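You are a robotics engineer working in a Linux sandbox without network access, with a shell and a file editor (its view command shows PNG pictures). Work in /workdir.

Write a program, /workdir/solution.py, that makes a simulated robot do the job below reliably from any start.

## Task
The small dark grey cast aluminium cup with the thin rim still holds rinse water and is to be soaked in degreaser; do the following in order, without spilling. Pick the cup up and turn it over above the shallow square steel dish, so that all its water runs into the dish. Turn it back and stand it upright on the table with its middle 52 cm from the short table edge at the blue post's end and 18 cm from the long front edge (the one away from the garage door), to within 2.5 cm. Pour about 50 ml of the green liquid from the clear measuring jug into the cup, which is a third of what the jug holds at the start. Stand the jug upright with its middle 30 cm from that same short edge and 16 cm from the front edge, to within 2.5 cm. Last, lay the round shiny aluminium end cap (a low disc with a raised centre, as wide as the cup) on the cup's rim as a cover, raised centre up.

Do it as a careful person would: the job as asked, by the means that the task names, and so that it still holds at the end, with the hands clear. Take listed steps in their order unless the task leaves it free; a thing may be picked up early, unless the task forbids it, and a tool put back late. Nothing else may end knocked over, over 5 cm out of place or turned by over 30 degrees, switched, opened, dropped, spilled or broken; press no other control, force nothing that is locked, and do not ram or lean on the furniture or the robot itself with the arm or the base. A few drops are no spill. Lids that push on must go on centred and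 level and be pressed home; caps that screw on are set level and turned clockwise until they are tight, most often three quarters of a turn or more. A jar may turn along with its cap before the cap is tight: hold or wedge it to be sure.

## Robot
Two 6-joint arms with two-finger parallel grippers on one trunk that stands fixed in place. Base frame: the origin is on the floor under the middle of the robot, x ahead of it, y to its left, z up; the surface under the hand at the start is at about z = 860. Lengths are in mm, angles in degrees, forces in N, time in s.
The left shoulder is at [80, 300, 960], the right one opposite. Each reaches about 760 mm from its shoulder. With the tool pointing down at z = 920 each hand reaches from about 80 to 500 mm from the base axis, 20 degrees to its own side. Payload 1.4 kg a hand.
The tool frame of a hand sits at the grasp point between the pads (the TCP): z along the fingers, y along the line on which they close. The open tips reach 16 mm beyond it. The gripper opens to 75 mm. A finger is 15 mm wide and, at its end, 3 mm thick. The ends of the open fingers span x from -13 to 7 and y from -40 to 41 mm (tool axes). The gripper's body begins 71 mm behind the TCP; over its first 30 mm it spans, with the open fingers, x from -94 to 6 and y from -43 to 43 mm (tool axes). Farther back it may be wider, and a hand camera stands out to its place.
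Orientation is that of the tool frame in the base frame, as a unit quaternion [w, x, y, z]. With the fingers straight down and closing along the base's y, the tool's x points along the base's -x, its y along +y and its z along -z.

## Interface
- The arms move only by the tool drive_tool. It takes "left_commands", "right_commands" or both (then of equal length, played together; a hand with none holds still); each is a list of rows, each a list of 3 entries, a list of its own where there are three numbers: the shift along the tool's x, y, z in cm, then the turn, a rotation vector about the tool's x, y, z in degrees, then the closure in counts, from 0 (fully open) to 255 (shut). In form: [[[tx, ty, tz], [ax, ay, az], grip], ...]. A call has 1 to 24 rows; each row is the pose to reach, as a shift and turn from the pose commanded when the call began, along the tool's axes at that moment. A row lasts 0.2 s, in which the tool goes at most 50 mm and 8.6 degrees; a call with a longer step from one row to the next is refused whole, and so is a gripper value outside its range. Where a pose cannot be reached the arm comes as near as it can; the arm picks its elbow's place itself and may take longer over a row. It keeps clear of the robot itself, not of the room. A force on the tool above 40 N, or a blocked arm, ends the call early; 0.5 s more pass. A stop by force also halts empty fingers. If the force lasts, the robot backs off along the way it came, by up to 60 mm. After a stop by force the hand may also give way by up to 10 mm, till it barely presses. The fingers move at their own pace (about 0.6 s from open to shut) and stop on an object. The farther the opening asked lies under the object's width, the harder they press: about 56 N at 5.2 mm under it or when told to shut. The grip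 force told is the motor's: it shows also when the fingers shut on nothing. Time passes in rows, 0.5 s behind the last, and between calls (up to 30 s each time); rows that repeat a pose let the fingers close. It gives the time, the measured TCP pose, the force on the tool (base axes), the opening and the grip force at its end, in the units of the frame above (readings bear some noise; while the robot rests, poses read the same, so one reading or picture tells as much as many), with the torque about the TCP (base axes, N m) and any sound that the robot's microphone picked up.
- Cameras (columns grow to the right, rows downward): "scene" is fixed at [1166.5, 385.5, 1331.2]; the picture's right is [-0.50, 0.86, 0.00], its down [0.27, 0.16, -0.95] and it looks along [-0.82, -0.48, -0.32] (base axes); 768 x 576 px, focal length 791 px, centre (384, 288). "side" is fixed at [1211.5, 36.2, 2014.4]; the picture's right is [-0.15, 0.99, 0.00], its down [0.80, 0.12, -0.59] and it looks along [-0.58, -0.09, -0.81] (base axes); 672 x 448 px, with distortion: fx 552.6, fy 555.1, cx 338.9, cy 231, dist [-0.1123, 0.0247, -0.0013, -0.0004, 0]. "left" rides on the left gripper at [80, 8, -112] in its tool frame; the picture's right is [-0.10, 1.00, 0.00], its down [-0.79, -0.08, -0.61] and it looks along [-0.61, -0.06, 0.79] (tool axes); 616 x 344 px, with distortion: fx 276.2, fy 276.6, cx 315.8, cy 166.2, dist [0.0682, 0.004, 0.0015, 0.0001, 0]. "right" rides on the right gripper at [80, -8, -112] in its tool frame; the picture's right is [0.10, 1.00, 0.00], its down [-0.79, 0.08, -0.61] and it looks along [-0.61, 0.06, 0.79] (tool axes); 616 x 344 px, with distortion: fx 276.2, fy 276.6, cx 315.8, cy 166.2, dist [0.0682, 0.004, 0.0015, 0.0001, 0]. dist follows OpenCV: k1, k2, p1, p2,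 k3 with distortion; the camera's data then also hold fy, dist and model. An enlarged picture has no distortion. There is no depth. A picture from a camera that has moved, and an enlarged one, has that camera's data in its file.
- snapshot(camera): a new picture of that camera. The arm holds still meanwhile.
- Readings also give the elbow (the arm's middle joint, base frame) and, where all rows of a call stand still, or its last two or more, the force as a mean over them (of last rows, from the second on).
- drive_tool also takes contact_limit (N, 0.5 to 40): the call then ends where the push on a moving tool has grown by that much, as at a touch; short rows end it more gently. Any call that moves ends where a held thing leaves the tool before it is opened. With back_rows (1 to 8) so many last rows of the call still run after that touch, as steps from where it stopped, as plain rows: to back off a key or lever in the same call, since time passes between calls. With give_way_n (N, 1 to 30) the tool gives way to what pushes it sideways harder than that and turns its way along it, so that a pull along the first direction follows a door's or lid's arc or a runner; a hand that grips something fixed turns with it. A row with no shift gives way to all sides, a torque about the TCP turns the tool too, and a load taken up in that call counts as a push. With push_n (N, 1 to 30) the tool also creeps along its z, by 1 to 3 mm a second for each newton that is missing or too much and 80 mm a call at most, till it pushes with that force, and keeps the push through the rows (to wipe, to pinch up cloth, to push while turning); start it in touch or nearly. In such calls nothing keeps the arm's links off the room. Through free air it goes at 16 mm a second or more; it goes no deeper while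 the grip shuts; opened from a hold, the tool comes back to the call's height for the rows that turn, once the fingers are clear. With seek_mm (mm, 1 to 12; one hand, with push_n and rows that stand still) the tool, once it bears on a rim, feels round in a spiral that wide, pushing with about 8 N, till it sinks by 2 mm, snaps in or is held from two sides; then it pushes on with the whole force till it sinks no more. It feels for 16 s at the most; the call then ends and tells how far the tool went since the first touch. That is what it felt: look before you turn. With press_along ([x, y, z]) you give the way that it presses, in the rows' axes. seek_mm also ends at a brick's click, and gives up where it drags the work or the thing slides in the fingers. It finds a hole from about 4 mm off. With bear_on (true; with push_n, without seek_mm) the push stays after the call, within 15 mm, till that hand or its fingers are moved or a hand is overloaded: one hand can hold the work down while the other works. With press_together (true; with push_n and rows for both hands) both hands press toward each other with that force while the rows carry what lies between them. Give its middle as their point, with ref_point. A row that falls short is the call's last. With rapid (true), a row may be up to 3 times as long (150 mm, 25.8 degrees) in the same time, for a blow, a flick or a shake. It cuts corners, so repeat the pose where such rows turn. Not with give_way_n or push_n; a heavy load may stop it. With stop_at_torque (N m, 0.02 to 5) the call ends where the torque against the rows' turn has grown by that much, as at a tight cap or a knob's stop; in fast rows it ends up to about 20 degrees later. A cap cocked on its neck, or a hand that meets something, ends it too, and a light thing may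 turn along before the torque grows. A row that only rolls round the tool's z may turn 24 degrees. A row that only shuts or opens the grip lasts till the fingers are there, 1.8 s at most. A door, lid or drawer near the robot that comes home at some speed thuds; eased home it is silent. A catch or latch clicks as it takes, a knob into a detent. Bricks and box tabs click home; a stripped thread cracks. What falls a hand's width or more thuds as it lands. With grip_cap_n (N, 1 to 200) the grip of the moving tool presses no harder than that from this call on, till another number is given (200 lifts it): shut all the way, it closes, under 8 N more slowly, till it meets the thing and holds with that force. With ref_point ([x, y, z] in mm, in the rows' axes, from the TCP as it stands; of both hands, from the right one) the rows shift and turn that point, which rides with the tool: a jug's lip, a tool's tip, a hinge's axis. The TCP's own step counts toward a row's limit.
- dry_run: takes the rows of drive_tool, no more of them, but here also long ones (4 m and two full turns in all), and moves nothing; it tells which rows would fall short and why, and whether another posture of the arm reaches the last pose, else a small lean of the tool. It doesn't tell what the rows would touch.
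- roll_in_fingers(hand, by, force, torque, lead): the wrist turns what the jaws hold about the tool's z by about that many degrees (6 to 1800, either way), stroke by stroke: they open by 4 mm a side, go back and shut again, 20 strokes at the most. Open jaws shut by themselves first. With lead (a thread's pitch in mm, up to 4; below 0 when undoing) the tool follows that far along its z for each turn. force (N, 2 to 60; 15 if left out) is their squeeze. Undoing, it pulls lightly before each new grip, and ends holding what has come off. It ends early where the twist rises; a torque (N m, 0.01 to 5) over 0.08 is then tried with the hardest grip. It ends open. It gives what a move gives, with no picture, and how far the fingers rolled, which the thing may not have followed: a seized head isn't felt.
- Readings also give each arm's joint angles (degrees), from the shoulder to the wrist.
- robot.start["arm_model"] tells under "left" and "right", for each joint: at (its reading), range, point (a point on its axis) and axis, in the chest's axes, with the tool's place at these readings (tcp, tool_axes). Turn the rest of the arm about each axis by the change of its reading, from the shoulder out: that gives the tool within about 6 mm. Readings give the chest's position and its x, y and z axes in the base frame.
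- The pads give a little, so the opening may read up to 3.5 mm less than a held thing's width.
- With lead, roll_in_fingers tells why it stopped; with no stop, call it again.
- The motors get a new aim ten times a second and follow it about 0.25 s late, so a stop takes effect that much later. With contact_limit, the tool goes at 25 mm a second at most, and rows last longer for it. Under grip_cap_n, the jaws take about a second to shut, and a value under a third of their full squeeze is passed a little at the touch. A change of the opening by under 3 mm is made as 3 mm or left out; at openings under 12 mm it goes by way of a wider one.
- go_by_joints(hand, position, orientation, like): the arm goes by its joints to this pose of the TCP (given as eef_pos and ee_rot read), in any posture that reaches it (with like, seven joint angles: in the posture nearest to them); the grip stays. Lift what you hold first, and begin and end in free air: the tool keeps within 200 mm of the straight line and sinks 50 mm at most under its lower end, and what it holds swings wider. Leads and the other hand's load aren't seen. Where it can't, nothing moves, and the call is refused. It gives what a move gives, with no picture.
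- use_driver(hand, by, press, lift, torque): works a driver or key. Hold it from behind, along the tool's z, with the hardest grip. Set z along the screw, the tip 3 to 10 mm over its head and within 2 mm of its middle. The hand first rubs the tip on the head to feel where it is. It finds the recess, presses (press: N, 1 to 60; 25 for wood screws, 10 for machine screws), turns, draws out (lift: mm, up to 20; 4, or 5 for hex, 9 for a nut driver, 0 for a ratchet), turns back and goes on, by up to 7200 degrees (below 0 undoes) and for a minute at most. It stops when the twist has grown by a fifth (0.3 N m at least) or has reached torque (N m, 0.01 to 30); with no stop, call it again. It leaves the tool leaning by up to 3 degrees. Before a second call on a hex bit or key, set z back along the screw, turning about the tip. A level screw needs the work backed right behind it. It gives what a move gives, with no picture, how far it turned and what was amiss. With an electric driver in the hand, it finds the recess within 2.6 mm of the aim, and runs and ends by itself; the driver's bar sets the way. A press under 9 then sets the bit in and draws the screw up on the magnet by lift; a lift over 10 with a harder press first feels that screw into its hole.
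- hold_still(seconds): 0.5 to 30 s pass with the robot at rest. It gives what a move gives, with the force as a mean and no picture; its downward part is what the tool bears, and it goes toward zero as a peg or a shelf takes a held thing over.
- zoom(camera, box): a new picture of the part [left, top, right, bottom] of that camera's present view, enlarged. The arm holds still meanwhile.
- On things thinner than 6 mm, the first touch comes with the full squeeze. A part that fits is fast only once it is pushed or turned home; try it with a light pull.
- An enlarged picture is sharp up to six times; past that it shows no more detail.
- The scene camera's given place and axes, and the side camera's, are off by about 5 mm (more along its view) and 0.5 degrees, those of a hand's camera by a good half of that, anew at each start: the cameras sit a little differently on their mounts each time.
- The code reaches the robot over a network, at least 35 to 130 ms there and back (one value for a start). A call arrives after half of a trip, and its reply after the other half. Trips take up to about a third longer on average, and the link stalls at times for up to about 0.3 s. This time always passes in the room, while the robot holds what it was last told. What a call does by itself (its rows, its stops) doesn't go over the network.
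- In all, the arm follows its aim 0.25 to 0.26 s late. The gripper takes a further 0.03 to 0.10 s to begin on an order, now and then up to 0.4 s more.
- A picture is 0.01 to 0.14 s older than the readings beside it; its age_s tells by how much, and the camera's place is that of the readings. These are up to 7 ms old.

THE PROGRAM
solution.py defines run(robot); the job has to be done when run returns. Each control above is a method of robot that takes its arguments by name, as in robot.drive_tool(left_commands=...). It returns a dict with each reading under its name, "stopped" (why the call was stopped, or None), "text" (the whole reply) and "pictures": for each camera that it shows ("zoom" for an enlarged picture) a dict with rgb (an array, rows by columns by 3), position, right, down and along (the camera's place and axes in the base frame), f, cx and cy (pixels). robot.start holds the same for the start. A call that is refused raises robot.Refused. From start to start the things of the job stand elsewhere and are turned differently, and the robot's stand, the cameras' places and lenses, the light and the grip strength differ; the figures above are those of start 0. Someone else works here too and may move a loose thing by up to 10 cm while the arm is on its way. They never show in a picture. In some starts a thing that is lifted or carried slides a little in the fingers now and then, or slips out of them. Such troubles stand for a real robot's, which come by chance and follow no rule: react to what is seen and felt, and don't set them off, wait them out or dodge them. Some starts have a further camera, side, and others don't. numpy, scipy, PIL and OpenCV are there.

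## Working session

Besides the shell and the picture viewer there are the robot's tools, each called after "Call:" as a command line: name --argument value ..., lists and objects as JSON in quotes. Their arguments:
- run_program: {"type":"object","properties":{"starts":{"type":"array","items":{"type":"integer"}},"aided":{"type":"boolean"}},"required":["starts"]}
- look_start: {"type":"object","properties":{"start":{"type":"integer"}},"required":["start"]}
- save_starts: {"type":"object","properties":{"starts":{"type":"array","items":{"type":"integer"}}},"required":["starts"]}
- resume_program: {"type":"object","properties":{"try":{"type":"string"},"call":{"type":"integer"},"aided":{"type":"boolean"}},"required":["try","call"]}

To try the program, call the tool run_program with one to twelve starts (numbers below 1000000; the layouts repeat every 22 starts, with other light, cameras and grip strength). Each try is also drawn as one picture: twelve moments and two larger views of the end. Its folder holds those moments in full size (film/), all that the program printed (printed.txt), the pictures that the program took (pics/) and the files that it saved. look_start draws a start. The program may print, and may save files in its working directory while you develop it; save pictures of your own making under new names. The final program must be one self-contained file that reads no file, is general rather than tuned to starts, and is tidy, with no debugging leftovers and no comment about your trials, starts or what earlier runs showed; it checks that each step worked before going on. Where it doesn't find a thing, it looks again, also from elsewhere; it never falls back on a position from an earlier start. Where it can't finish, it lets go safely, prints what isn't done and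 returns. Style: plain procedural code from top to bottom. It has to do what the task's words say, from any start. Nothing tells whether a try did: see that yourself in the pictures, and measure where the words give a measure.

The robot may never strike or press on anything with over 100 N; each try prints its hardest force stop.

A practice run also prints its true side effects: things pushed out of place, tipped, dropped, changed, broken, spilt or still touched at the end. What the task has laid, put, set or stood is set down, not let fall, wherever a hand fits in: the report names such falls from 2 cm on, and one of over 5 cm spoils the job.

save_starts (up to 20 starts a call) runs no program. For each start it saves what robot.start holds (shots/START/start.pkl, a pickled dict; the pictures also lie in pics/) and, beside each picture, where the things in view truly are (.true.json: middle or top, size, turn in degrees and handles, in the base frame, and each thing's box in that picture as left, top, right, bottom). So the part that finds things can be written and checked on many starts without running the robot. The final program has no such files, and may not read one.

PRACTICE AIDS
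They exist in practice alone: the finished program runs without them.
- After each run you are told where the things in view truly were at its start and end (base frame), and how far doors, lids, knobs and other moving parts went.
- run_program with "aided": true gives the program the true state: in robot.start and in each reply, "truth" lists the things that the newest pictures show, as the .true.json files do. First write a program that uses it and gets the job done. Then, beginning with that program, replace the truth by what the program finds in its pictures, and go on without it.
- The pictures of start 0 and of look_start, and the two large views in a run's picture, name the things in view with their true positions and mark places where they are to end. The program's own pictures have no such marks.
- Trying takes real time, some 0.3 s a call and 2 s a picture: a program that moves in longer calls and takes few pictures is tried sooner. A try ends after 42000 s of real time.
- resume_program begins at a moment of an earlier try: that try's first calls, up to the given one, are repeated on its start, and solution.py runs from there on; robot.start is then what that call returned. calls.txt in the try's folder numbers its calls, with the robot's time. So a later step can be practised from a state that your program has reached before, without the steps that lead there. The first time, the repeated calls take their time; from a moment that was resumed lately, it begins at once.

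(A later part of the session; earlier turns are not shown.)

```bash
cd /workdir; cat dev/src/20* 
```

```text
# ---------------------------------------------------------------- the arms

def set_up(robot):
    link.update(robot=robot, readings=robot.start)
    headings.clear()
    progress.clear()
    doubt = np.r_[ARM_DOUBT, ARM_DOUBT, np.full(10, 1000.0)]
    belief.update(mean=np.zeros(len(doubt)), cov=np.diag(doubt ** 2))
    for hand in HANDS:
        model = robot.start["arm_model"][hand]
        used = [0, 1, 3, 4, 5, 6]
        points = np.array(model["point"])[used] + robot.start["chest position"]
        at = np.array(model["at"])[used]
        axes = Rotation.from_matrix(np.array(model["tool_axes"]).T).as_matrix()
        tcp = np.array(model["tcp"]) + robot.start["chest position"]
        wrist = points[5] + axes[:, 2] * ((points[4] - points[5]) @ axes[:, 2])
        outward = np.cross(model["axis"][1], Z)
        forearm = points[3] - points[2]
        picture = robot.start["pictures"][hand]
        arms[hand] = {
            "base": np.r_[points[0, :2], points[1, 2]],
            "offset": (points[1] - points[0]) @ outward,
            "links": (length(points[2] - points[1]), length(forearm), length(wrist - points[3])),
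            "bend": np.degrees(np.arctan2(forearm @ outward, forearm[2])) - at[1] - at[2],
            "wrist": axes.T @ (wrist - tcp),
            "range": np.array(model["range"])[used] - np.array([0, 0, 0, 0, 90, 0])[:, None],
            "mount": compose(inverse(read_pose(hand)), camera_pose(picture)),
            "commanded": read_pose(hand),
            "slack": np.zeros(6),
            "push": np.zeros(6),
            "grip": 0,
            "load": None,
            "way": None,
        }
        tip = read_pose(hand)
        rows = np.zeros((3, len(doubt)))
        rows[:, SLOTS[hand]] = (corrected(hand, tip, np.eye(12))[0] - tip[0]).T
        learn(rows, np.zeros(3), TIP_DOUBT ** 2 * np.eye(3))


def read_pose(hand):
    w, x, y, z = link["readings"][hand + "_ee_rot"]
    return np.array(link["readings"][hand + "_eef_pos"]), Rotation.from_quat([x, y, z, w]).as_matrix()


def opening(hand):
    return link["readings"][hand + "_opening"]


def skeleton(hand, joints):
    """The tool's pose, the shoulder, the elbow and the end of the forearm at these joint angles."""
    arm = arms[hand]
    yaw, shoulder, elbow, pitch, swivel, roll = np.moveaxis(joints, -1, 0)
    plane = about(Z, yaw)
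    points = [arm["base"] + arm["offset"] * plane[..., 0]]
    leans = (shoulder, shoulder + elbow + arm["bend"], shoulder + elbow + pitch)
    for size, lean in zip(arm["links"], leans):
        points.append(points[-1] + size * (plane @ about(Y, lean))[..., 2])
    axes = plane @ about(Y, leans[2]) @ about(X, -swivel) @ about(Z, roll)
    return (points[3] - axes @ arm["wrist"], axes), *points[:3]


def forward(hand, joints):
    return skeleton(hand, joints)[0]


def backward(hand, pose):
    """Joint angles for a pose of the tool, and by how many degrees they stay inside their range."""
    arm = arms[hand]
    position, axes = pose
    upper, fore, last = arm["links"]
    wrist = position + axes @ arm["wrist"] - arm["base"]
    yaw = azimuth_of(wrist)
    local = about(Z, -yaw) @ axes
    lean = np.arctan2(local[..., 0, 2], local[..., 2, 2]) % (2 * np.pi)
    out = length(wrist[..., :2]) - arm["offset"] - last * np.sin(lean)
    up = wrist[..., 2] - last * np.cos(lean)
    stretch = (out ** 2 + up ** 2 - upper ** 2 - fore ** 2) / (2 * upper * fore)
    fold = np.arccos(np.clip(stretch, -1, 1))
    shoulder = np.arctan2(out, up) - np.arctan2(fore * np.sin(fold), upper + fore * np.cos(fold))
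    across = np.cos(lean)[..., None] * local[..., 0, :] - np.sin(lean)[..., None] * local[..., 2, :]
    elbow = fold - np.radians(arm["bend"])
    joints = wrapped(np.degrees(np.stack([
        np.radians(yaw), shoulder, elbow, lean - shoulder - elbow,
        np.arcsin(np.clip(local[..., 1, 2], -1, 1)), np.arctan2(-across[..., 1], across[..., 0])], -1)))
    spare = np.minimum(joints - arm["range"][:, 0], arm["range"][:, 1] - joints).min(-1)
    return joints, np.minimum(spare, np.where(stretch > 1, 100 * (1 - stretch), np.degrees(fold)) - 10)


def errors_of(hand):
    return belief["mean"][SLOTS[hand]]


def shift_at(hand, joints, shift):
    """The part of an arm's shift that shows at these joint angles: less where it is stretched."""
    _, shoulder, elbow, end = skeleton(hand, joints)
    reach = np.maximum(*(np.abs(((end - start) * shift).sum(-1)) for start in (shoulder, elbow)))
    angle = np.degrees(reach / (length(np.cross(end - shoulder, end - elbow)) + 1))
    return shift / np.maximum(angle / MOST_JOINT_ERROR, 1)[..., None]


def corrected(hand, pose, errors):
    """Where the tool truly is when its pose reads as given."""
    joints = backward(hand, pose)[0] + errors[..., :6]
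    return shifted(forward(hand, joints), shift_at(hand, joints, errors[..., 9:]))


def joints_for(hand, pose):
    """The joint readings at which the tool truly has this pose, and their spare range."""
    errors = errors_of(hand)
    joints, spare = backward(hand, pose)
    for _ in range(3):
        joints = backward(hand, shifted(pose, -shift_at(hand, joints, errors[9:])))[0]
    joints = joints - errors[:6]
    return joints, np.minimum(spare, backward(hand, forward(hand, joints))[1])


def true_pose(hand):
    return corrected(hand, read_pose(hand), errors_of(hand))


def aimed_joints(hand):
    return backward(hand, arms[hand]["commanded"])[0] - arms[hand]["slack"]


def aimed_pose(hand):
    return corrected(hand, forward(hand, aimed_joints(hand)), errors_of(hand))


def bearing(hand, point):
    return azimuth_of(point - arms[hand]["base"])


def send(hand, poses, **options):
    """Play commanded poses, one a row. Tells why the call ended early, or gives None."""
    arm = arms[hand]
    shifts, swings = compose(inverse(arm["commanded"]), poses)
    rows = [[(shift / 10).tolist(), swing.tolist(), arm["grip"]]
            for shift, swing in zip(shifts, turn_vector(swings))]
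    link["readings"] = reply = link["robot"].drive_tool(**{hand + "_commands": rows}, **options)
    reason = reply["stopped"] or next((key for key in reply if "out of reach" in key), None)
    arm["commanded"] = read_pose(hand) if reason else (poses[0][-1], poses[1][-1])
    if reason:
        arm.update(slack=np.zeros(6), push=np.zeros(6))
    return reason


def play(hand, joints):
    reason = send(hand, forward(hand, joints))
    if reason:
        raise Trouble(f"the {hand} arm stopped: {reason}")


def drive(hand, joints, pace=1.0):
    """Go through a list of joint readings, easing in and out of each call."""
    arm = arms[hand]
    commands = [backward(hand, arm["commanded"])[0]]
    for wanted, step in zip(joints, np.diff(np.vstack([aimed_joints(hand), joints]), axis=0)):
        push = np.clip(arm["push"] + 2 * step, -MOST_PUSH, MOST_PUSH)
        arm.update(slack=arm["slack"] + push - arm["push"], push=push)
        commands.append(wanted + arm["slack"])
    joints = np.array(commands)
    positions, axes = forward(hand, joints)
    swings = length(turn_vector(axes[1:] @ np.swapaxes(axes[:-1], 1, 2)))
    steps = np.maximum(length(np.diff(positions, axis=0)) / 28, swings / 5) / pace + 1e-6
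    marks = np.r_[0, np.cumsum(steps)]
    calls = int(np.ceil(marks[-1] / 23))
    rows = int(np.ceil(marks[-1] / calls)) + 1
    for call in range(calls):
        wanted = (call + eased(rows)) * marks[-1] / calls
        play(hand, np.array([np.interp(wanted, marks, angles) for angles in joints.T]).T)


def take_up_slack(hand, share):
    """Add part of what the joints lag behind their aim to all further commands."""
    arm = arms[hand]
    more = share * (aimed_joints(hand) - backward(hand, read_pose(hand))[0])
    arm.update(slack=np.clip(arm["slack"] + more, -MOST_SLACK, MOST_SLACK),
               push=np.clip(arm["push"] + more, -MOST_PUSH, MOST_PUSH))


def settle(hand):
    """Make up for the sag and friction of the joints. A stretched arm holds its height less well."""
    wanted = aimed_joints(hand)
    goal = forward(hand, wanted)
    tolerance = [1.2, 1.2, np.interp(backward(hand, goal)[1], [6, 30], [4, 1.8])]
    for _ in range(4):
        position, axes = read_pose(hand)
        if length((position - goal[0]) / tolerance) < 1 and length(turn_vector(axes @ goal[1].T)) < 0.8:
            return
        take_up_slack(hand, 0.8)
        drive(hand, wanted[None], 0.3)


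def relax(hand):
    """Go to the same aim without making up for a load."""
    wanted = aimed_joints(hand)
    arms[hand].update(slack=np.zeros(6), push=np.zeros(6))
    drive(hand, wanted[None], 0.1)


def follow(hand, poses, pace=1.0):
    joints, spare = joints_for(hand, poses)
    if spare.min() < min(0, spare[0] - 1):
        raise Trouble(f"the {hand} arm cannot reach that far")
    drive(hand, joints, pace)


def pitched(hand, pose, most):
    """Poses pitched up round the TCP by as little as gives the joints room, but at most so far."""
    leans = np.arange(0, most, 0.5)
    position = pose[0][..., None, :]
    turned = about(level(bearing(hand, position) - 90), leans) @ pose[1][..., None, :, :]
    best = (np.minimum(joints_for(hand, (position, turned))[1], 6) - 0.1 * leans).argmax(-1)
    return pose[0], np.take_along_axis(turned, best[..., None, None, None], -3)[..., 0, :, :]


def go_straight(hand, pose, pace=1.0):
    follow(hand, pitched(hand, between(aimed_pose(hand), pose), MOST_LEAN), pace)


def set_grip(hand, width, **options):
    """Move the fingers to an opening, with the arm at rest."""
    arms[hand]["grip"] = int(np.clip(round(255 * (1 - width / 75)), 0, 255))
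    position, axes = arms[hand]["commanded"]
    send(hand, (np.array([position] * 3), np.array([axes] * 3)), **options)


# ---------------------------------------------------------------- keeping clear

def foot_of(name):
    return np.r_[belief["mean"][SLOTS[name]], TABLE + progress.get(name + " raised", 0)]


def pose_of(name):
    return foot_of(name), about(Z, headings[name])


def hull_points(name, pose):
    """Points all round a thing that has this pose."""
    points = np.vstack([[x, y, z] + radius * level(np.arange(0.0, 360, 30 if radius > 30 else 90))
                        for x, y, radius, bottom, top in SOLIDS[name] for z in np.linspace(bottom, top, 3)])
    return pose[0][..., None, :] + points @ np.swapaxes(pose[1], -1, -2)


def gap_to_things(centres, radii, skip=()):
    """The least distance from a set of balls to the things on the table."""
    gap = np.full(centres.shape[:-2], 1000.0)
    for name in headings:
        if name in skip or any(arm["load"] and arm["load"][0] == name for arm in arms.values()):
            continue
        for x, y, radius, _, height in SOLIDS[name]:
            middle = foot_of(name) + about(Z, headings[name]) @ [x, y, 0]
            aside = length((centres - middle)[..., :2]) - radius
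            above = centres[..., 2] - middle[2] - height
            outside = np.hypot(np.maximum(aside, 0), np.maximum(above, 0))
            gap = np.minimum(gap, (outside + np.minimum(np.maximum(aside, above), 0) - radii).min(-1))
    return gap


def arm_balls(hand, pose, width):
    """Centres and radii of balls that cover the hand and the forearm."""
    pad = FINGER_BALLS + [0, width / 2, 0, 0]
    balls = np.vstack([pad, pad * [1, -1, 1, 1], BODY_BALLS])
    centres = pose[0][..., None, :] + balls[:, :3] @ np.swapaxes(pose[1], -1, -2)
    _, _, elbow, end = skeleton(hand, backward(hand, pose)[0])
    forearm = np.stack([end + share * (elbow - end) for share in np.linspace(0, 1, 5)], -2)
    return np.concatenate([centres, forearm], -2), np.r_[balls[:, 3], np.full(5, 43.0)]


def room_taken(hand, poses):
    """One list of the balls that an arm and its load fill at some poses."""
    centres, radii = arm_balls(hand, poses, opening(hand))
    if arms[hand]["load"]:
        name, seat = arms[hand]["load"]
        points = hull_points(name, compose(poses, seat))
        centres, radii = np.concatenate([centres, points], -2), np.r_[radii, np.full(points.shape[-2], 8.0)]
    return centres.reshape(-1, 3), np.resize(radii, centres.size // 3)


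def gap_to_balls(centres, radii, others):
    gaps = [KDTree(others[0][others[1] == radius]).query(centres)[0] - radius for radius in set(others[1])]
    return (np.min(gaps, axis=0) - radii).min(-1)


def hand_gap(hand, pose, width, skip=()):
    """The least distance from the hand and forearm to the table, the things and the other arm."""
    centres, radii = arm_balls(hand, pose, width)
    other = room_taken(OTHER[hand], true_pose(OTHER[hand]))
    return np.min([gap_to_things(centres, radii, skip), (centres[..., 2] - radii).min(-1) - TABLE,
                   gap_to_balls(centres, radii, other) - 10], axis=0)


def thing_gap(name, pose, skip=()):
    """The least distance from a carried thing to the table and the things on it."""
    points = hull_points(name, pose)
    return np.minimum(gap_to_things(points, 0, skip + (name,)), points[..., 2].min(-1) - TABLE)


def gap_at(hand, pose):
    gap = hand_gap(hand, pose, opening(hand))
    if arms[hand]["load"]:
        name, seat = arms[hand]["load"]
        gap = np.minimum(gap, thing_gap(name, compose(pose, seat)) + HAND_ROOM - CARRY_ROOM[name])
    return gap


def joint_line(first, last):
    return np.linspace(first, last, 2 + int(np.abs(last - first).max() / 1.5))


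def ways_between(hand, start, goal):
    """Lists of joint readings that lead to a pose: ever higher ways, then detours near the robot.

    A load stays upright, and goes round a thing rather than over it.
    """
    (first, spare), (last, last_spare) = joints_for(hand, start), joints_for(hand, goal)
    bulges = (0, 50, 120) if arms[hand]["load"] else (0,)
    for lift, bulge in itertools.product((0, 8, 16, 30, 55, 80, 120, 160, 200), bulges):
        top = min(start[0][2], goal[0][2]) + lift
        corners = [shifted(pose, Z * max(0, top - pose[0][2])) for pose in (start, goal)]
        up, across, down = (between(a, b) for a, b in zip([start] + corners, corners + [goal]))
        if bulge:
            to_edge = compose(across, arms[hand]["load"][1])[0][:, 0] - foot_of("corner")[0] - 58
            nearer = np.clip(to_edge, 0, bulge * np.sin(np.linspace(0, np.pi, len(to_edge))))
            across = shifted(across, -nearer[:, None] * X)
        legs = [joints_for(hand, pitched(hand, leg, MOST_LEAN)) for leg in (up, across, down)]
        if not arms[hand]["load"]:
            legs[1] = joint_line(legs[0][0][-1], legs[2][0][0]), legs[2][1][:1]
        if np.concatenate([leg[1] for leg in legs]).min() >= min(0, spare - 1):
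            yield np.vstack([leg[0] for leg in legs])
    if last_spare > 0 and not arms[hand]["load"]:
        views = itertools.product(range(-20, 41, 15), (200, 280, 360), (200, 270, 340), (10, 30, 50))
        stops = [joints_for(hand, polar_pose(hand, *view))[0] for view in views]
        for stop in sorted(stops, key=lambda stop: length(stop - first) + length(stop - last)):
            yield np.vstack([joint_line(first, stop), joint_line(stop, last)])


def travel(hand, goal, pace=1.0):
    """Go to a pose on the first way that keeps clear of everything known."""
    start, goal, best = aimed_pose(hand), pitched(hand, goal, MOST_LEAN), (-14, None)
    for joints in ways_between(hand, start, goal):
        poses = corrected(hand, forward(hand, joints), errors_of(hand))
        gap = gap_at(hand, poses)
        needed = np.minimum(gap[0] + 0.3 * length(poses[0] - start[0]),
                            gap[-1] + 0.3 * length(poses[0] - goal[0]))
        surplus = (gap - np.minimum(needed, HAND_ROOM)).min()
        if surplus > best[0]:
            best = surplus, joints
        if surplus > -2:
            break
    if best[1] is None:
        raise Trouble(f"the {hand} arm has no clear way")
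    drive(hand, best[1], pace)


def park(hand):
    travel(hand, polar_pose(hand, *PARKED))


def park_both():
    for hand in HANDS:
        park(hand)


def rise(hand):
    """Lift the hand straight up, to well above the things."""
    start = aimed_pose(hand)
    if start[0][2] < TABLE + 180:
        follow(hand, pitched(hand, between(start, shifted(start, (TABLE + 190 - start[0][2]) * Z)), 60))


def polar_pose(hand, inward, reach, height, pitch):
    """A pose straight out from the shoulder, swung inwards."""
    azimuth = -inward if hand == "left" else inward
    position = arms[hand]["base"] * [1, 1, 0] + reach * level(float(azimuth)) + (TABLE + height) * Z
    return pitched(hand, (position, tool_axes(azimuth, pitch)), 40)
```

```bash
cd /workdir; cat dev/src/30* dev/src/40*
```

```text
# ---------------------------------------------------------------- pictures

def camera_pose(picture):
    axes = np.array([picture["right"], picture["down"], picture["along"]]).T
    return np.array(picture["position"], float), Rotation.from_matrix(axes).as_matrix()


def eye_pose(shot, errors=None):
    """The camera's true pose when the picture was taken."""
    errors = errors_of(shot["hand"]) if errors is None else errors
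    mount = shifted(arms[shot["hand"]]["mount"], errors[..., 6:9])
    return compose(corrected(shot["hand"], shot["tool"], errors), mount)


def pixels(shot, points):
    """Where points given in the camera's frame show in the picture."""
    depth = np.maximum(points[..., 2], 1)
    x, y = points[..., 0] / depth, points[..., 1] / depth
    if "dist" in shot:
        k1, k2, p1, p2, k3 = shot["dist"]
        r2 = np.minimum(x * x + y * y, 4)
        gain = 1 + r2 * (k1 + r2 * (k2 + r2 * k3))
        x, y = (x * gain + 2 * p1 * x * y + p2 * (r2 + 2 * x * x),
                y * gain + 2 * p2 * x * y + p1 * (r2 + 2 * y * y))
    return np.stack([shot["cx"] + shot["f"] * x, shot["cy"] + shot.get("fy", shot["f"]) * y], -1)


def project(shot, points):
    position, axes = eye_pose(shot)
    return pixels(shot, (points - position) @ axes)


def rays(shot, places):
    """Unit vectors, in the camera's frame, through places in the picture."""
    flat = (places - [shot["cx"], shot["cy"]]) / [shot["f"], shot.get("fy", shot["f"])]
    if "dist" in shot:
        flat = cv2.undistortPoints(flat[:, None], np.eye(3), np.asarray(shot["dist"], float))[:, 0]
    return unit(np.c_[flat, np.ones(len(flat))])


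def sample(image, places):
    """An image's values at many places; zero outside it."""
    flat = np.clip(places - 0.5, -9, 9000).astype(np.float32).reshape(-1, places.shape[-2], 2)
    values = cv2.remap(image, flat[..., 0], flat[..., 1], cv2.INTER_LINEAR)
    return values.reshape(places.shape[:-1] + image.shape[2:])


def past_fingers(picture, hand, width):
    """A mask that is 1 where a hand, opened so wide, does not hide its camera's view."""
    position, axes = shifted(arms[hand]["mount"], errors_of(hand)[6:9])
    profile = [(16, -6, 4), (-15, -27, 9), (-36, -48, 16), (-58, -94, 27), (-72, -94, 27)]
    blocks = [[(x, y, z) for x in (-94, 12) for y in (-50, 50) for z in (-58, -100)]]
    for side in (-1, 1):
        for pair in zip(profile, profile[1:]):
            blocks.append([(x, side * y, z) for z, back, thick in pair
                           for x in (back, 8) for y in (width / 2, width / 2 + thick)])
    mask = np.ones(picture["rgb"].shape[:2], np.float32)
    for block in blocks:
        corners = pixels(picture, (np.array(block, float) - position) @ axes)
        cv2.fillConvexPoly(mask, cv2.convexHull(corners.astype(np.int32)), 0)
    return mask


def open_view(shot):
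    """A mask that is 1 where nothing of the robot hides the view."""
    mask = past_fingers(shot, shot["hand"], shot["opening"])
    position, axes = eye_pose(shot)
    for centre, radius in zip((shot["other arm"][0] - position) @ axes, shot["other arm"][1]):
        if centre[2] > 0.5 * length(centre):
            place = np.clip(pixels(shot, centre), -9000, 9000).astype(int).tolist()
            cv2.circle(mask, place, int(radius * shot["f"] / centre[2]), 0, -1)
    for points in shot.get("screens", ()):
        cv2.fillConvexPoly(mask, cv2.convexHull(project(shot, points).astype(np.int32)), 0)
    size = 2 * int(shot["f"] / 90) + 1
    return cv2.erode(mask, np.ones((size, size), np.uint8))


def shoot(hand, box=None):
    """A new picture from a hand camera, or an enlarged part of one."""
    if box is None:
        picture = link["robot"].snapshot(camera=hand)["pictures"][hand]
    else:
        picture = link["robot"].zoom(camera=hand, box=box)["pictures"]["zoom"]
    tool = compose(camera_pose(picture), inverse(arms[hand]["mount"]))
    other = arm_balls(OTHER[hand], true_pose(OTHER[hand]), opening(OTHER[hand]))
    return {**picture, "hand": hand, "tool": tool, "opening": opening(hand), "other arm": other, "fields": {}}


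def enlarge(shot, points, margin):
    """An enlarged picture of some points, or the picture itself if they are out of view."""
    places, size = project(shot, points), shot["rgb"].shape[1::-1]
    extra = margin * shot["f"] / length(points.mean(0) - eye_pose(shot)[0])
    low, high = np.clip(places.min(0) - extra, 0, size), np.clip(places.max(0) + extra, 0, size)
    if (high - low).min() < 20:
        return shot
    return shoot(shot["hand"], [int(value) for value in (*low, *high)])


def edge_field(shot, blur, masked=True):
    """Per pixel: the doubled direction of the edge times its strength, the strength, the mask."""
    if (blur, masked) not in shot["fields"]:
        image = cv2.GaussianBlur(np.log(shot["rgb"].astype(np.float32) + 30), (0, 0), blur)
        gx, gy = cv2.Sobel(image, -1, 1, 0) * blur / 8, cv2.Sobel(image, -1, 0, 1) * blur / 8
        a, b = (gx * gx - gy * gy).mean(2), 2 * (gx * gy).mean(2)
        power = np.hypot(a, b) + 1e-12
        mask = open_view(shot) if masked else np.ones_like(power)
        strength = mask * np.sqrt(power) / (np.sqrt(power) + 0.012) * power / (power + 9e-6)
        field = np.dstack([strength * a / power, strength * b / power, strength, mask])
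        shot["fields"][blur, masked] = field.astype(np.float32)
    return shot["fields"][blur, masked]


def support(shot, outline, pose, blur, masked=True):
    """How well an outline lies on edges, at poses in the camera's frame; also how much is in view."""
    turned = np.swapaxes(pose[1], -1, -2)
    points = pose[0][..., None, :] + outline[:, :3] @ turned
    places = pixels(shot, points)
    along = unit(pixels(shot, points + outline[:, 3:] @ turned) - places)
    a, b, strength, seen = np.moveaxis(sample(edge_field(shot, blur, masked), places), -1, 0)
    u, v = along[..., 0], along[..., 1]
    agreement = np.maximum(-(a * (u * u - v * v) + 2 * b * u * v) / (strength + 1e-6), 0)
    return (strength * (agreement ** 4 - 0.19) / 0.81).mean(-1), seen.mean(-1)


def maximise(score, doubt, tries, rounds=12):
    """Cross-entropy search round zero. The score is told whether the search is still coarse."""
    random = np.random.default_rng(0)
    centre = best = np.zeros(len(doubt))
    spread = np.diag(np.asarray(doubt, float) ** 2)
    for step in range(rounds):
        samples = random.multivariate_normal(centre, spread, tries, method="eigh", check_valid="ignore")
        samples[0] = best
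        elite = samples[np.argsort(-score(samples, centre, step < rounds // 3))[:max(12, tries // 14)]]
        best, centre = elite[0], elite[:4].mean(0)
        spread = 0.2 * spread + 0.8 * (elite - centre).T @ (elite - centre) / len(elite)
    return best


def fit(shot, shape, pose, doubt, tries=1000, masked=True, pivot=(0, 0, 0)):
    """Fit an outline near a pose, with so much doubt in its shift (base axes) and turn (own axes).

    Gives the pose, the support of the part in view and the share that is in view.
    """
    eye = eye_pose(shot)
    fine = 1.2 if shot["f"] > 400 else 0.8

    def moved(change):
        axes = pose[1] @ turn(change[..., 3:])
        return pose[0] + change[..., :3] + (pose[1] - axes) @ pivot, axes

    def judge(change, centre, blur):
        outline = shape(compose(inverse(moved(centre)), eye)[0])
        total, seen = support(shot, outline, compose(inverse(eye), moved(change)), blur, masked)
        return total / (seen + 0.05) * 1.05, seen

    def score(change, centre, coarse):
        value, seen = judge(change, centre, 2.5 * fine if coarse else fine)
        return value * np.sqrt(seen) - 0.004 * ((change / np.maximum(doubt, 1e-6)) ** 2).sum(-1)

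    best = maximise(score, doubt, tries)
    value, seen = judge(best[None], best, fine)
    return moved(best), value[0], seen[0]


# ---------------------------------------------------------------- outlines
# An outline is a list of points with their tangents, as seen from an eye in the thing's frame.

def curve(points):
    return np.c_[points, unit(np.gradient(points, axis=0))]


def stroke(start, end, count):
    return curve(np.linspace(start, end, count))


def ring(eye, radius, height, count, first=-180, last=180):
    """Part of a level circle; its angles count from the side that faces the eye."""
    angles = azimuth_of(eye) + first + (np.arange(count) + 0.5) * (last - first) / count
    return np.c_[radius * level(angles) + height * Z, level(angles + 90)]


def flanks(eye, low, high, count):
    """The two side lines of a cone between two (radius, height) pairs."""
    radius = low[0] + (high[0] - low[0]) * (eye[2] - low[1]) / (high[1] - low[1])
    half = np.degrees(np.arccos(np.clip(radius / length(eye[:2]), -1, 1)))
    sides = level(azimuth_of(eye) + np.array([half, -half]))
    return np.vstack([stroke(low[0] * s + low[1] * Z, high[0] * s + high[1] * Z, count) for s in sides])


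def wall_outline(eye):
    lean = np.clip(np.arctan2(eye[2] - 5, length(eye[:2])), 0, None)
    heel = (31, 10) if 7 * np.sin(lean) > 10 * np.cos(lean) else (24, 0.3)
    return np.vstack([flanks(eye, (31, 12), (31, 54), 12), ring(eye, *heel, 10, -55, 55)])


def cup_outline(eye):
    if eye[2] < 60:
        return np.vstack([wall_outline(eye), ring(eye, 31, 54.7, 22, -75, 75)])
    return np.vstack([wall_outline(eye), ring(eye, 31, 54.7, 36), ring(eye, 28, 55, 36)])


def rounded_edge(eye, radius, height, bend, count, first, last):
    """The outer contour of a level ring that has that outer radius and a round section."""
    outward = level(azimuth_of(eye) + np.linspace(first, last, count))
    out, up = outward @ eye - (radius - bend), eye[2] - height
    slope = (np.arctan2(up, out) - np.arccos(np.minimum(bend / np.hypot(out, up), 1)))[:, None]
    return curve((radius - bend + bend * np.cos(slope)) * outward + (height + bend * np.sin(slope)) * Z)


def cap_outline(eye):
    return np.vstack([rounded_edge(eye, 31, 4, 3.8, 44, -112, 112),
                      rounded_edge(eye, 22.3, 13.4, 1.8, 26, 85, 275),
                      ring(eye, 23, 8.2, 20, -85, 85), flanks(eye, (22.3, 9.5), (22.3, 12), 3)])


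def dish_outline(eye):
    side = np.vstack([stroke([59, -46, 12], [59, 46, 12], 14),
                      curve([47, 47, 12] + 12 * level(np.array([20.0, 45, 70])))])
    return np.vstack([np.c_[side[:, :3] @ quarter, side[:, 3:] @ quarter]
                      for quarter in about(Z, [0, 90, 180, 270])])


def handle_outline(eye):
    bend = np.radians(np.linspace(15, 90, 6))
    spine = curve(np.vstack([np.linspace([-93.7, 0, 36], [-96.8, 0, 113], 16),
                             np.c_[-76.8 - 20 * np.cos(bend), 0 * bend, 113 + 20 * np.sin(bend)],
                             [[-66, 0, 133]]]))
    normal = np.cross(spine[:, 3:], spine[:, :3] - eye)
    flat = np.cross(spine[:, 3:], Y)
    u, v = 5.6 * (normal * flat).sum(1)[:, None], 11 * normal[:, 1:2]
    side = np.c_[(5.6 * u * flat + 11 * v * Y) / np.hypot(u, v), 0 * flat]
    return np.vstack([spine + side, spine - side])


def plain_jug_outline(eye):
    angles = np.arange(-180.0, 180, 6)
    rim = curve((59.6 + 10.5 * np.exp(-(angles / 20) ** 2))[:, None] * level(angles) + 145 * Z)
    walls = [flanks(eye, (50.9, 5), (57.75, 105), 20), flanks(eye, (48.5, 5), (55.35, 105), 10),
             ring(eye, 50.6, 0.5, 20, -80, 80), ring(eye, 48.6, 3.6, 12, -75, 75)]
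    return JUG_SHRINK * np.vstack(walls + [rim, handle_outline(eye)])


def jug_outline(eye):
    arcs = itertools.cycle([level(SCALE_SIDE + np.array(ends)) for ends in ((-7, 0, 7), (-7, -1))])
    marks = [curve((50.6 + 0.0685 * z) * arc + (z + side) * Z)
             for z, arc in zip(SCALE_MARKS, arcs) for side in (-0.9, 0.9)]
    return np.vstack([JUG_SHRINK * np.vstack(marks), plain_jug_outline(eye)])


def finger_outline(eye):
    lines = [((7, 40.9, 14), (7.1, 45.6, -12), 10), ((-4.4, 37.5, 14), (-31.6, 37.5, -22), 10),
             ((5.5, 37.5, 16), (-3.4, 37.5, 16), 4), ((7, 38.5, 16), (7, 40.5, 16), 3)]
    return np.vstack([stroke(np.multiply(start, [1, side, 1]), np.multiply(end, [1, side, 1]), count)
                      for start, end, count in lines for side in (-1, 1)])


OUTLINES = {"cup": cup_outline, "cap": cap_outline, "dish": dish_outline, "jug": jug_outline}


# ---------------------------------------------------------------- learning the arms' errors

def learn(rows, surprise, noise):
    """Kalman update: rows @ (change of the unknowns) = surprise, with that noise covariance."""
    cov = belief["cov"]
    gain = cov @ rows.T @ np.linalg.inv(rows @ cov @ rows.T + noise)
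    cov = cov - gain @ rows @ cov
    belief.update(mean=belief["mean"] + gain @ surprise, cov=(cov + cov.T) / 2)


def loosen(hand, doubt):
    belief["cov"][SLOTS[hand], SLOTS[hand]] += np.diag(np.asarray(doubt, float) ** 2)


def sensitivity(shot, point):
    """How a point that rides with the camera shifts, and the camera turns, with each unknown."""
    errors = errors_of(shot["hand"])
    eye, nudged = eye_pose(shot), eye_pose(shot, errors + 0.1 * np.eye(12))
    rows = np.zeros((6, len(belief["mean"])))
    rows[:3, SLOTS[shot["hand"]]] = (nudged[0] + nudged[1] @ (eye[1].T @ (point - eye[0])) - point).T
    rows[3:, SLOTS[shot["hand"]]] = turn_vector(nudged[1] @ eye[1].T).T
    return rows[:3] / 0.1, rows[3:] / 0.1


def straight_lines(shot):
    """Per straight edge in view: the normal of its plane of sight, its middle ray, its length."""
    grey = cv2.cvtColor(shot["rgb"], cv2.COLOR_RGB2GRAY)
    found = cv2.createLineSegmentDetector(cv2.LSD_REFINE_STD, 0.8).detect(grey)[0]
    ends = np.zeros((0, 2, 2)) if found is None else found.reshape(-1, 2, 2).astype(float) + 0.5
    sizes = length(ends[:, 1] - ends[:, 0])
    if (sizes > 15).sum() < 4:
        return np.zeros((0, 3)), np.zeros((0, 3)), np.zeros(0)
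    kept = (sizes > 15) & (sample(open_view(shot), ends.mean(1)) > 0.5)
    first, second = rays(shot, ends[:, 0])[kept], rays(shot, ends[:, 1])[kept]
    return unit(np.cross(first, second)), unit(first + second), sizes[kept]


def line_doubt(sizes):
    return np.hypot(np.radians(0.25), 0.5 / sizes * np.sqrt(20 / sizes))


def square_up_roughly(shots):
    """Find the turn of the camera that makes most lines in like views run along the room's axes."""
    steps = np.arange(-14.0, 15)
    swings = np.stack(np.meshgrid(steps, steps, steps), -1).reshape(-1, 3)
    votes = -((swings / 5) ** 2).sum(1)
    for shot in shots:
        normals, _, sizes = straight_lines(shot)
        tool = corrected(shot["hand"], shot["tool"], errors_of(shot["hand"]))[1]
        miss = np.abs(tool @ turn(swings) @ tool.T @ eye_pose(shot)[1] @ normals.T).min(1)
        votes += np.exp(-0.5 * (miss / np.hypot(line_doubt(sizes), 0.012)) ** 2) @ np.sqrt(sizes)
    learn(sensitivity(shots[-1], shots[-1]["tool"][0])[1], tool @ swings[votes.argmax()], 0.4 * np.eye(3))


def square_up(shot):
    """Refine the arm's errors from the lines that run along the room's axes."""
    loosen(shot["hand"], ARM_DRIFT)
    normals, middles, sizes = straight_lines(shot)
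    axes = eye_pose(shot)[1]
    rows = sensitivity(shot, shot["tool"][0])[1]
    prior = np.linalg.inv(rows @ belief["cov"] @ rows.T + 0.1 * np.eye(3))
    swing = np.zeros(3)
    for width in (5, 4, 3, 2, 2, 1.5, 1.5, 1.5):
        turned = (turn(swing) @ axes).T
        nearest = np.eye(3)[np.abs(normals @ turned).argmin(1)]
        miss = (normals @ turned * nearest).sum(1)
        doubt = line_doubt(sizes) * np.sqrt(1 - np.minimum((middles @ turned * nearest).sum(1) ** 2, 0.8))
        weight = 1 / doubt ** 2 / (1 + (miss / (width * doubt)) ** 2) ** 2
        slope = np.radians(np.cross(normals @ turned, nearest))
        evidence = (slope.T * weight) @ slope
        pull = (slope.T * weight) @ (slope @ swing - miss)
        swing = np.linalg.solve(evidence + prior, pull)
    noise = np.linalg.inv(evidence + 1e-3 * np.eye(3))
    learn(rows, noise @ pull, 2 * noise + 0.02 * np.eye(3))


def look(hand):
    shot = shoot(hand)
    square_up(shot)
    return shot


def learn_mount(shots):
    """Find where the camera sits on its mount from where the open fingers show."""
    hand = shots[0]["hand"]
    steady = np.median([shot["rgb"] for shot in shots], axis=0).astype(np.uint8)
    shot = dict(shots[0], rgb=steady, fields={})
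    tool = corrected(hand, shot["tool"], errors_of(hand))
    expected = shifted(tool, tool[1] @ FINGER_BIAS)
    pose, quality, _ = fit(shot, finger_outline, expected, [4, 4, 4, 0, 0, 0], 1500, masked=False)
    if quality > 0.5:
        rows = np.zeros((3, len(belief["mean"])))
        rows[:, SLOTS[hand]] = np.eye(12)[6:9]
        learn(rows, tool[1].T @ (expected[0] - pose[0]), np.eye(3))


def forget(name, foot):
    """Start a thing's place anew: it is about there, but not tied to anything else."""
    slot = SLOTS[name]
    belief["cov"][slot, :] = belief["cov"][:, slot] = 0
    belief["cov"][slot, slot] = 100.0 ** 2 * np.eye(2)
    belief["mean"][slot] = foot[:2]


def learn_place(name, shot, pose):
    """Take in a sighting of a thing that stands on the table."""
    sight = pose[0] - eye_pose(shot)[0]
    noise = (0.3 + 0.004 * length(sight)) ** 2 * np.eye(3) + 0.012 ** 2 * np.outer(sight, sight)
    rows = sensitivity(shot, pose[0])[0]
    rows[:2, SLOTS[name]] = -np.eye(2)
    surprise = foot_of(name) - pose[0]
    moved = surprise @ np.linalg.solve(rows @ belief["cov"] @ rows.T + noise, surprise) > 12
    if moved or name not in headings:
        forget(name, pose[0])
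    learn(rows, foot_of(name) - pose[0], noise)
    headings[name] = azimuth_of(pose[1][:, 0])


# ---------------------------------------------------------------- finding things

def greenness(shot):
    if "green" not in shot["fields"]:
        image = np.log(cv2.GaussianBlur(shot["rgb"].astype(np.float32), (0, 0), 1) + 12)
        tint = image[..., 1:2] - image[..., ::2]
        red, blue = np.moveaxis(tint - np.median(tint, axis=(0, 1)), -1, 0)
        shot["fields"]["green"] = np.clip(np.minimum(0.7 * red + 0.3 * blue, blue + 0.15), 0, 0.3)
    return shot["fields"]["green"]


def find_corner(shots):
    """Find the table's front edge together with the short edge at which it ends on the left."""
    def edge_support(start, end, shifts):
        outline, poses = stroke(start, end, int(length(end - start) / 4)), (shifts, np.eye(3))
        total, seen = np.sum([support(shot, outline, compose(inverse(eye_pose(shot)), poses), 0.8)
                              for shot in shots], axis=0)
        return total / (seen + 0.3)

    fronts = np.arange(200.0, 700)[:, None] * X + TABLE * Z
    marks, best = edge_support(-400 * Y, 400 * Y, fronts), (1.0, None)
    for _ in range(4):
        front = fronts[marks.argmax()]
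        corners = front + np.arange(200.0, 900)[:, None] * Y
        ends = (marks.max() + edge_support(5 * X, 250 * X, corners)
                + edge_support(-80 * Y, 0 * Y, corners) - edge_support(0 * Y, 80 * Y, corners))
        if ends.max() > best[0]:
            best = ends.max(), corners[ends.argmax()]
        marks[length(fronts - front) < 15] = -1
    if best[1] is not None:
        forget("corner", best[1])
    return best[1] is not None


def learn_edge(shot, across, along):
    """Take in where one of the two table edges shows in a picture."""
    eye = eye_pose(shot)
    points = foot_of("corner") + np.arange(0.0, 1000, 4)[:, None] * along
    points = points[(sample(open_view(shot), project(shot, points)) > 0.5) & (length(points - eye[0]) < 550)]
    if len(points) < 25:
        return
    shifts = np.arange(-25, 25, 0.5)[:, None] * across
    outline = np.c_[points, 0 * points + along]
    marks = support(shot, outline, compose(inverse(eye), (shifts, np.eye(3))), 0.8)[0]
    if marks.max() < 0.35:
        return
    normal = unit(np.cross(points.mean(0) - eye[0], along))
    row = normal @ sensitivity(shot, points.mean(0))[0]
    row[SLOTS["corner"]] = -normal[:2]
    learn(row[None], [-normal @ shifts[marks.argmax()]], 4.0 ** 2 * np.eye(1))


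def likeness(shot, name, feet, heading):
    """How much a picture looks as if the thing stood at each of many places; how much is in view."""
    eye = eye_pose(shot)
    if name == "jug":
        circles = np.vstack([radius * level(np.arange(0.0, 360, 20)) for radius in (20, 42, 75)])
        places = project(shot, feet[:, None] + circles + 12 * Z)
        seen = sample(open_view(shot), places).reshape(-1, 3, 18)
        green = (seen * sample(greenness(shot), places).reshape(-1, 3, 18)).sum(2) / (seen.sum(2) + 1e-6)
        share = seen.mean(2).min(1)
        return share * np.minimum(4 * (green[:, :2].mean(1) - green[:, 2]), 1), share
    facing = np.full(len(feet), heading) if name == "dish" else azimuth_of(eye[0] - feet)
    outline = OUTLINES[name](np.array([1.2, 0, 1]) * (eye[0][2] - TABLE))
    return support(shot, outline, compose(inverse(eye), (feet, about(Z, facing))), 1.2)


def candidates(shots, name):
    """The likeliest poses of a thing on the front part of the table, best first."""
    step, slip = (7.0, 3) if name in ("dish", "jug") else (3.5, 5)
    grid = np.meshgrid(np.arange(20, 340, step), np.arange(-1050, -20, step), [0])
    feet, found, poses = foot_of("corner") + np.stack(grid, -1).reshape(-1, 3), [], []
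    in_view = [(sample(open_view(shot), project(shot, feet)[:, None])[:, 0] > 0.5)
               & (length(feet - eye_pose(shot)[0]) < 750) for shot in shots]
    for heading in np.arange(0.0, 90, 7.5) if name == "dish" else [90.0]:
        sums = np.zeros((2, len(feet)))
        for shot, near in zip(shots, in_view):
            marks = np.zeros((2, len(feet)))
            if near.any():
                marks[:, near] = likeness(shot, name, feet[near], heading)
            marks = marks.reshape(2, *grid[0].shape[:2])
            sums += (0.8 * maximum_filter(marks, (1, slip, slip)) + 0.2 * marks).reshape(2, -1)
        found.append(np.c_[sums[0] / (sums[1] + 0.5), feet, np.full(len(feet), heading)])
    found = np.vstack(found)
    for other in set(headings) - {name}:
        found = found[length(found[:, 1:4] - foot_of(other)) > 50]
    for _ in range(4):
        best = found[found[:, 0].argmax()]
        poses.append((best[1:4], about(Z, best[4])))
        found = found[length(found[:, 1:4] - best[1:4]) > 40]
    return poses


def watch(hand, point, facing=None, elevation=45, distance=340, floor=180, keep_off=None, also=None):
    """Bring a hand to where its camera sees a point, as nearly as possible from the wished side.

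    The hand stays out of the balls in keep_off, and has as many as it can of further points in view.
    """
    facing = bearing(hand, point) if facing is None else facing
    choices = (range(-40, 41, 10), (-18, -11, -5, 0, 5), (0, 50, 100, 170, 250), range(-80, 81, 20),
               range(-28, 29, 14), (11, 19))
    changes = np.stack(np.meshgrid(*choices), -1).reshape(-1, 6)
    azimuth, elevation, distance, spin, aside, down = (changes + [facing, elevation, distance, 0.0, 0, 0]).T
    line = tool_axes(azimuth, 90 - elevation)
    axes = line @ about(Z, spin) @ about(X, aside) @ about(Y, down)
    tools = point - distance[:, None] * line[..., 2] - axes @ arms[hand]["mount"][0], axes
    centres, radii = arm_balls(hand, tools, opening(hand))
    from_elbow = (length(centres - link["readings"][OTHER[hand] + "_elbow"]) - radii).min(1)
    room = np.min([joints_for(hand, tools)[1], hand_gap(hand, tools, opening(hand)) - 20,
                   from_elbow - ELBOW_ROOM, tools[0][:, 2] - TABLE - floor,
                   foot_of("corner")[0] + 240 - tools[0][:, 0]], axis=0)
    if keep_off:
        room = np.minimum(room, gap_to_balls(centres, radii, keep_off) - 36)
    cost = np.abs(changes) @ [0.2, 0, 0.04, 0.03, 0.15, -0.5] + 0.06 * changes[:, 1] ** 2
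    if also is not None:
        picture, eyes = link["robot"].start["pictures"][hand], compose(tools, arms[hand]["mount"])
        places = pixels(picture, (also - eyes[0][:, None]) @ eyes[1])
        cost -= 50 * sample(past_fingers(picture, hand, opening(hand)), places).mean(1)
    best = (8 * np.minimum(room, 6) - cost).argmax()
    if room[best] < 0:
        raise Trouble(f"the {hand} camera has no clear view")
    travel(hand, (tools[0][best], axes[best]))


def jug_heading(shot, foot):
    """The axes with which the jug's handle, spout and scale lie best on edges.

    Seen edge on, the scale merges with the wall and does not count.
    """
    def merit(axes):
        pose = compose(inverse(eye_pose(shot)), (foot, axes))
        eye = inverse(pose)[0]
        edge_on = abs(level(SCALE_SIDE) @ level(azimuth_of(eye))) < 0.5
        outline = plain_jug_outline(eye) if edge_on else jug_outline(eye)
        return len(outline) * support(shot, outline, pose, 1.5)[0]

    return max(about(Z, np.arange(0.0, 360, 2)), key=merit)


def fit_standing(shot, name, pose, doubt, any_heading):
    """Fit a thing that stands near a pose; the jug may also be turned any way."""
    outline = wall_outline if name == "cup" and progress.get("cap raised") else OUTLINES[name]
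    spin = 4 if name in ("dish", "jug") else 0
    first = fit(shot, outline, pose, [doubt, doubt, 3, 0, 0, spin])
    if name != "jug" or not any_heading:
        return first
    foot, axes = first[0]
    second = fit(shot, outline, (foot, jug_heading(shot, foot)), [5, 5, 3, 0, 0, spin], 2000)
    turned = length(turn_vector(second[0][1] @ axes.T)) > 10
    return second if turned or second[1] > first[1] else first


def sight(hand, name, expected=None, doubt=5.0):
    """Look closely at a thing that should be standing at about that pose, and learn its place."""
    pose = expected or pose_of(name)
    close = enlarge(look(hand), hull_points(name, pose), 8 + 2 * doubt)
    close["screens"] = [hull_points(arm["load"][0], held_pose(side)) for side, arm in arms.items()
                        if arm["load"] and arm["load"][0] != "jug"]
    pose, quality, seen = fit_standing(close, name, pose, doubt, expected is not None)
    if quality < GOOD_FIT[name] or seen < LEAST_SEEN:
        return False
    learn_place(name, close, pose)
    return True


def tour(hand, views):
    shots = []
    for view in views:
        travel(hand, polar_pose(hand, *view))
        shots.append(shoot(hand))
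    return shots


def search(hand, name, shots=()):
    """Look closely at the likeliest places for a thing, and from other views if it is not there."""
    progress.pop(name + " raised", None)
    for views in (VIEWS[hand], MORE_VIEWS):
        shots = shots or tour(hand, views)
        for pose in candidates(shots, name):
            watch(hand, pose[0])
            if sight(hand, name, pose, 8):
                return
        shots = ()
    raise Trouble(f"the {name} cannot be found")


def confirm(hand, name):
    """Check from above that a thing stands at its known place, and search for it if not."""
    if name in headings:
        watch(hand, foot_of(name))
        if any(sight(hand, name, pose_of(name), doubt) for doubt in (5, 15)):
            return
    search(hand, name)


def survey():
    """Learn the arms' errors, the table's edges and the places of all things."""
    shots = {}
    for hand in HANDS:
        rise(hand)
    for hand in HANDS:
        shots[hand] = tour(hand, VIEWS[hand])
        square_up_roughly(shots[hand])
        learn_mount(shots[hand])
        for shot in shots[hand]:
            square_up(shot)
    shots = shots["left"] + shots["right"]
    if not find_corner(shots):
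        shots += tour("left", MORE_VIEWS)
        if not find_corner(shots):
            raise Trouble("the table's corner cannot be found")
    for shot in shots:
        learn_edge(shot, X, -Y)
        learn_edge(shot, Y, X)
    for name, hand in WATCHER.items():
        search(hand, name, shots)
        if hand == "left":
            park(hand)
```

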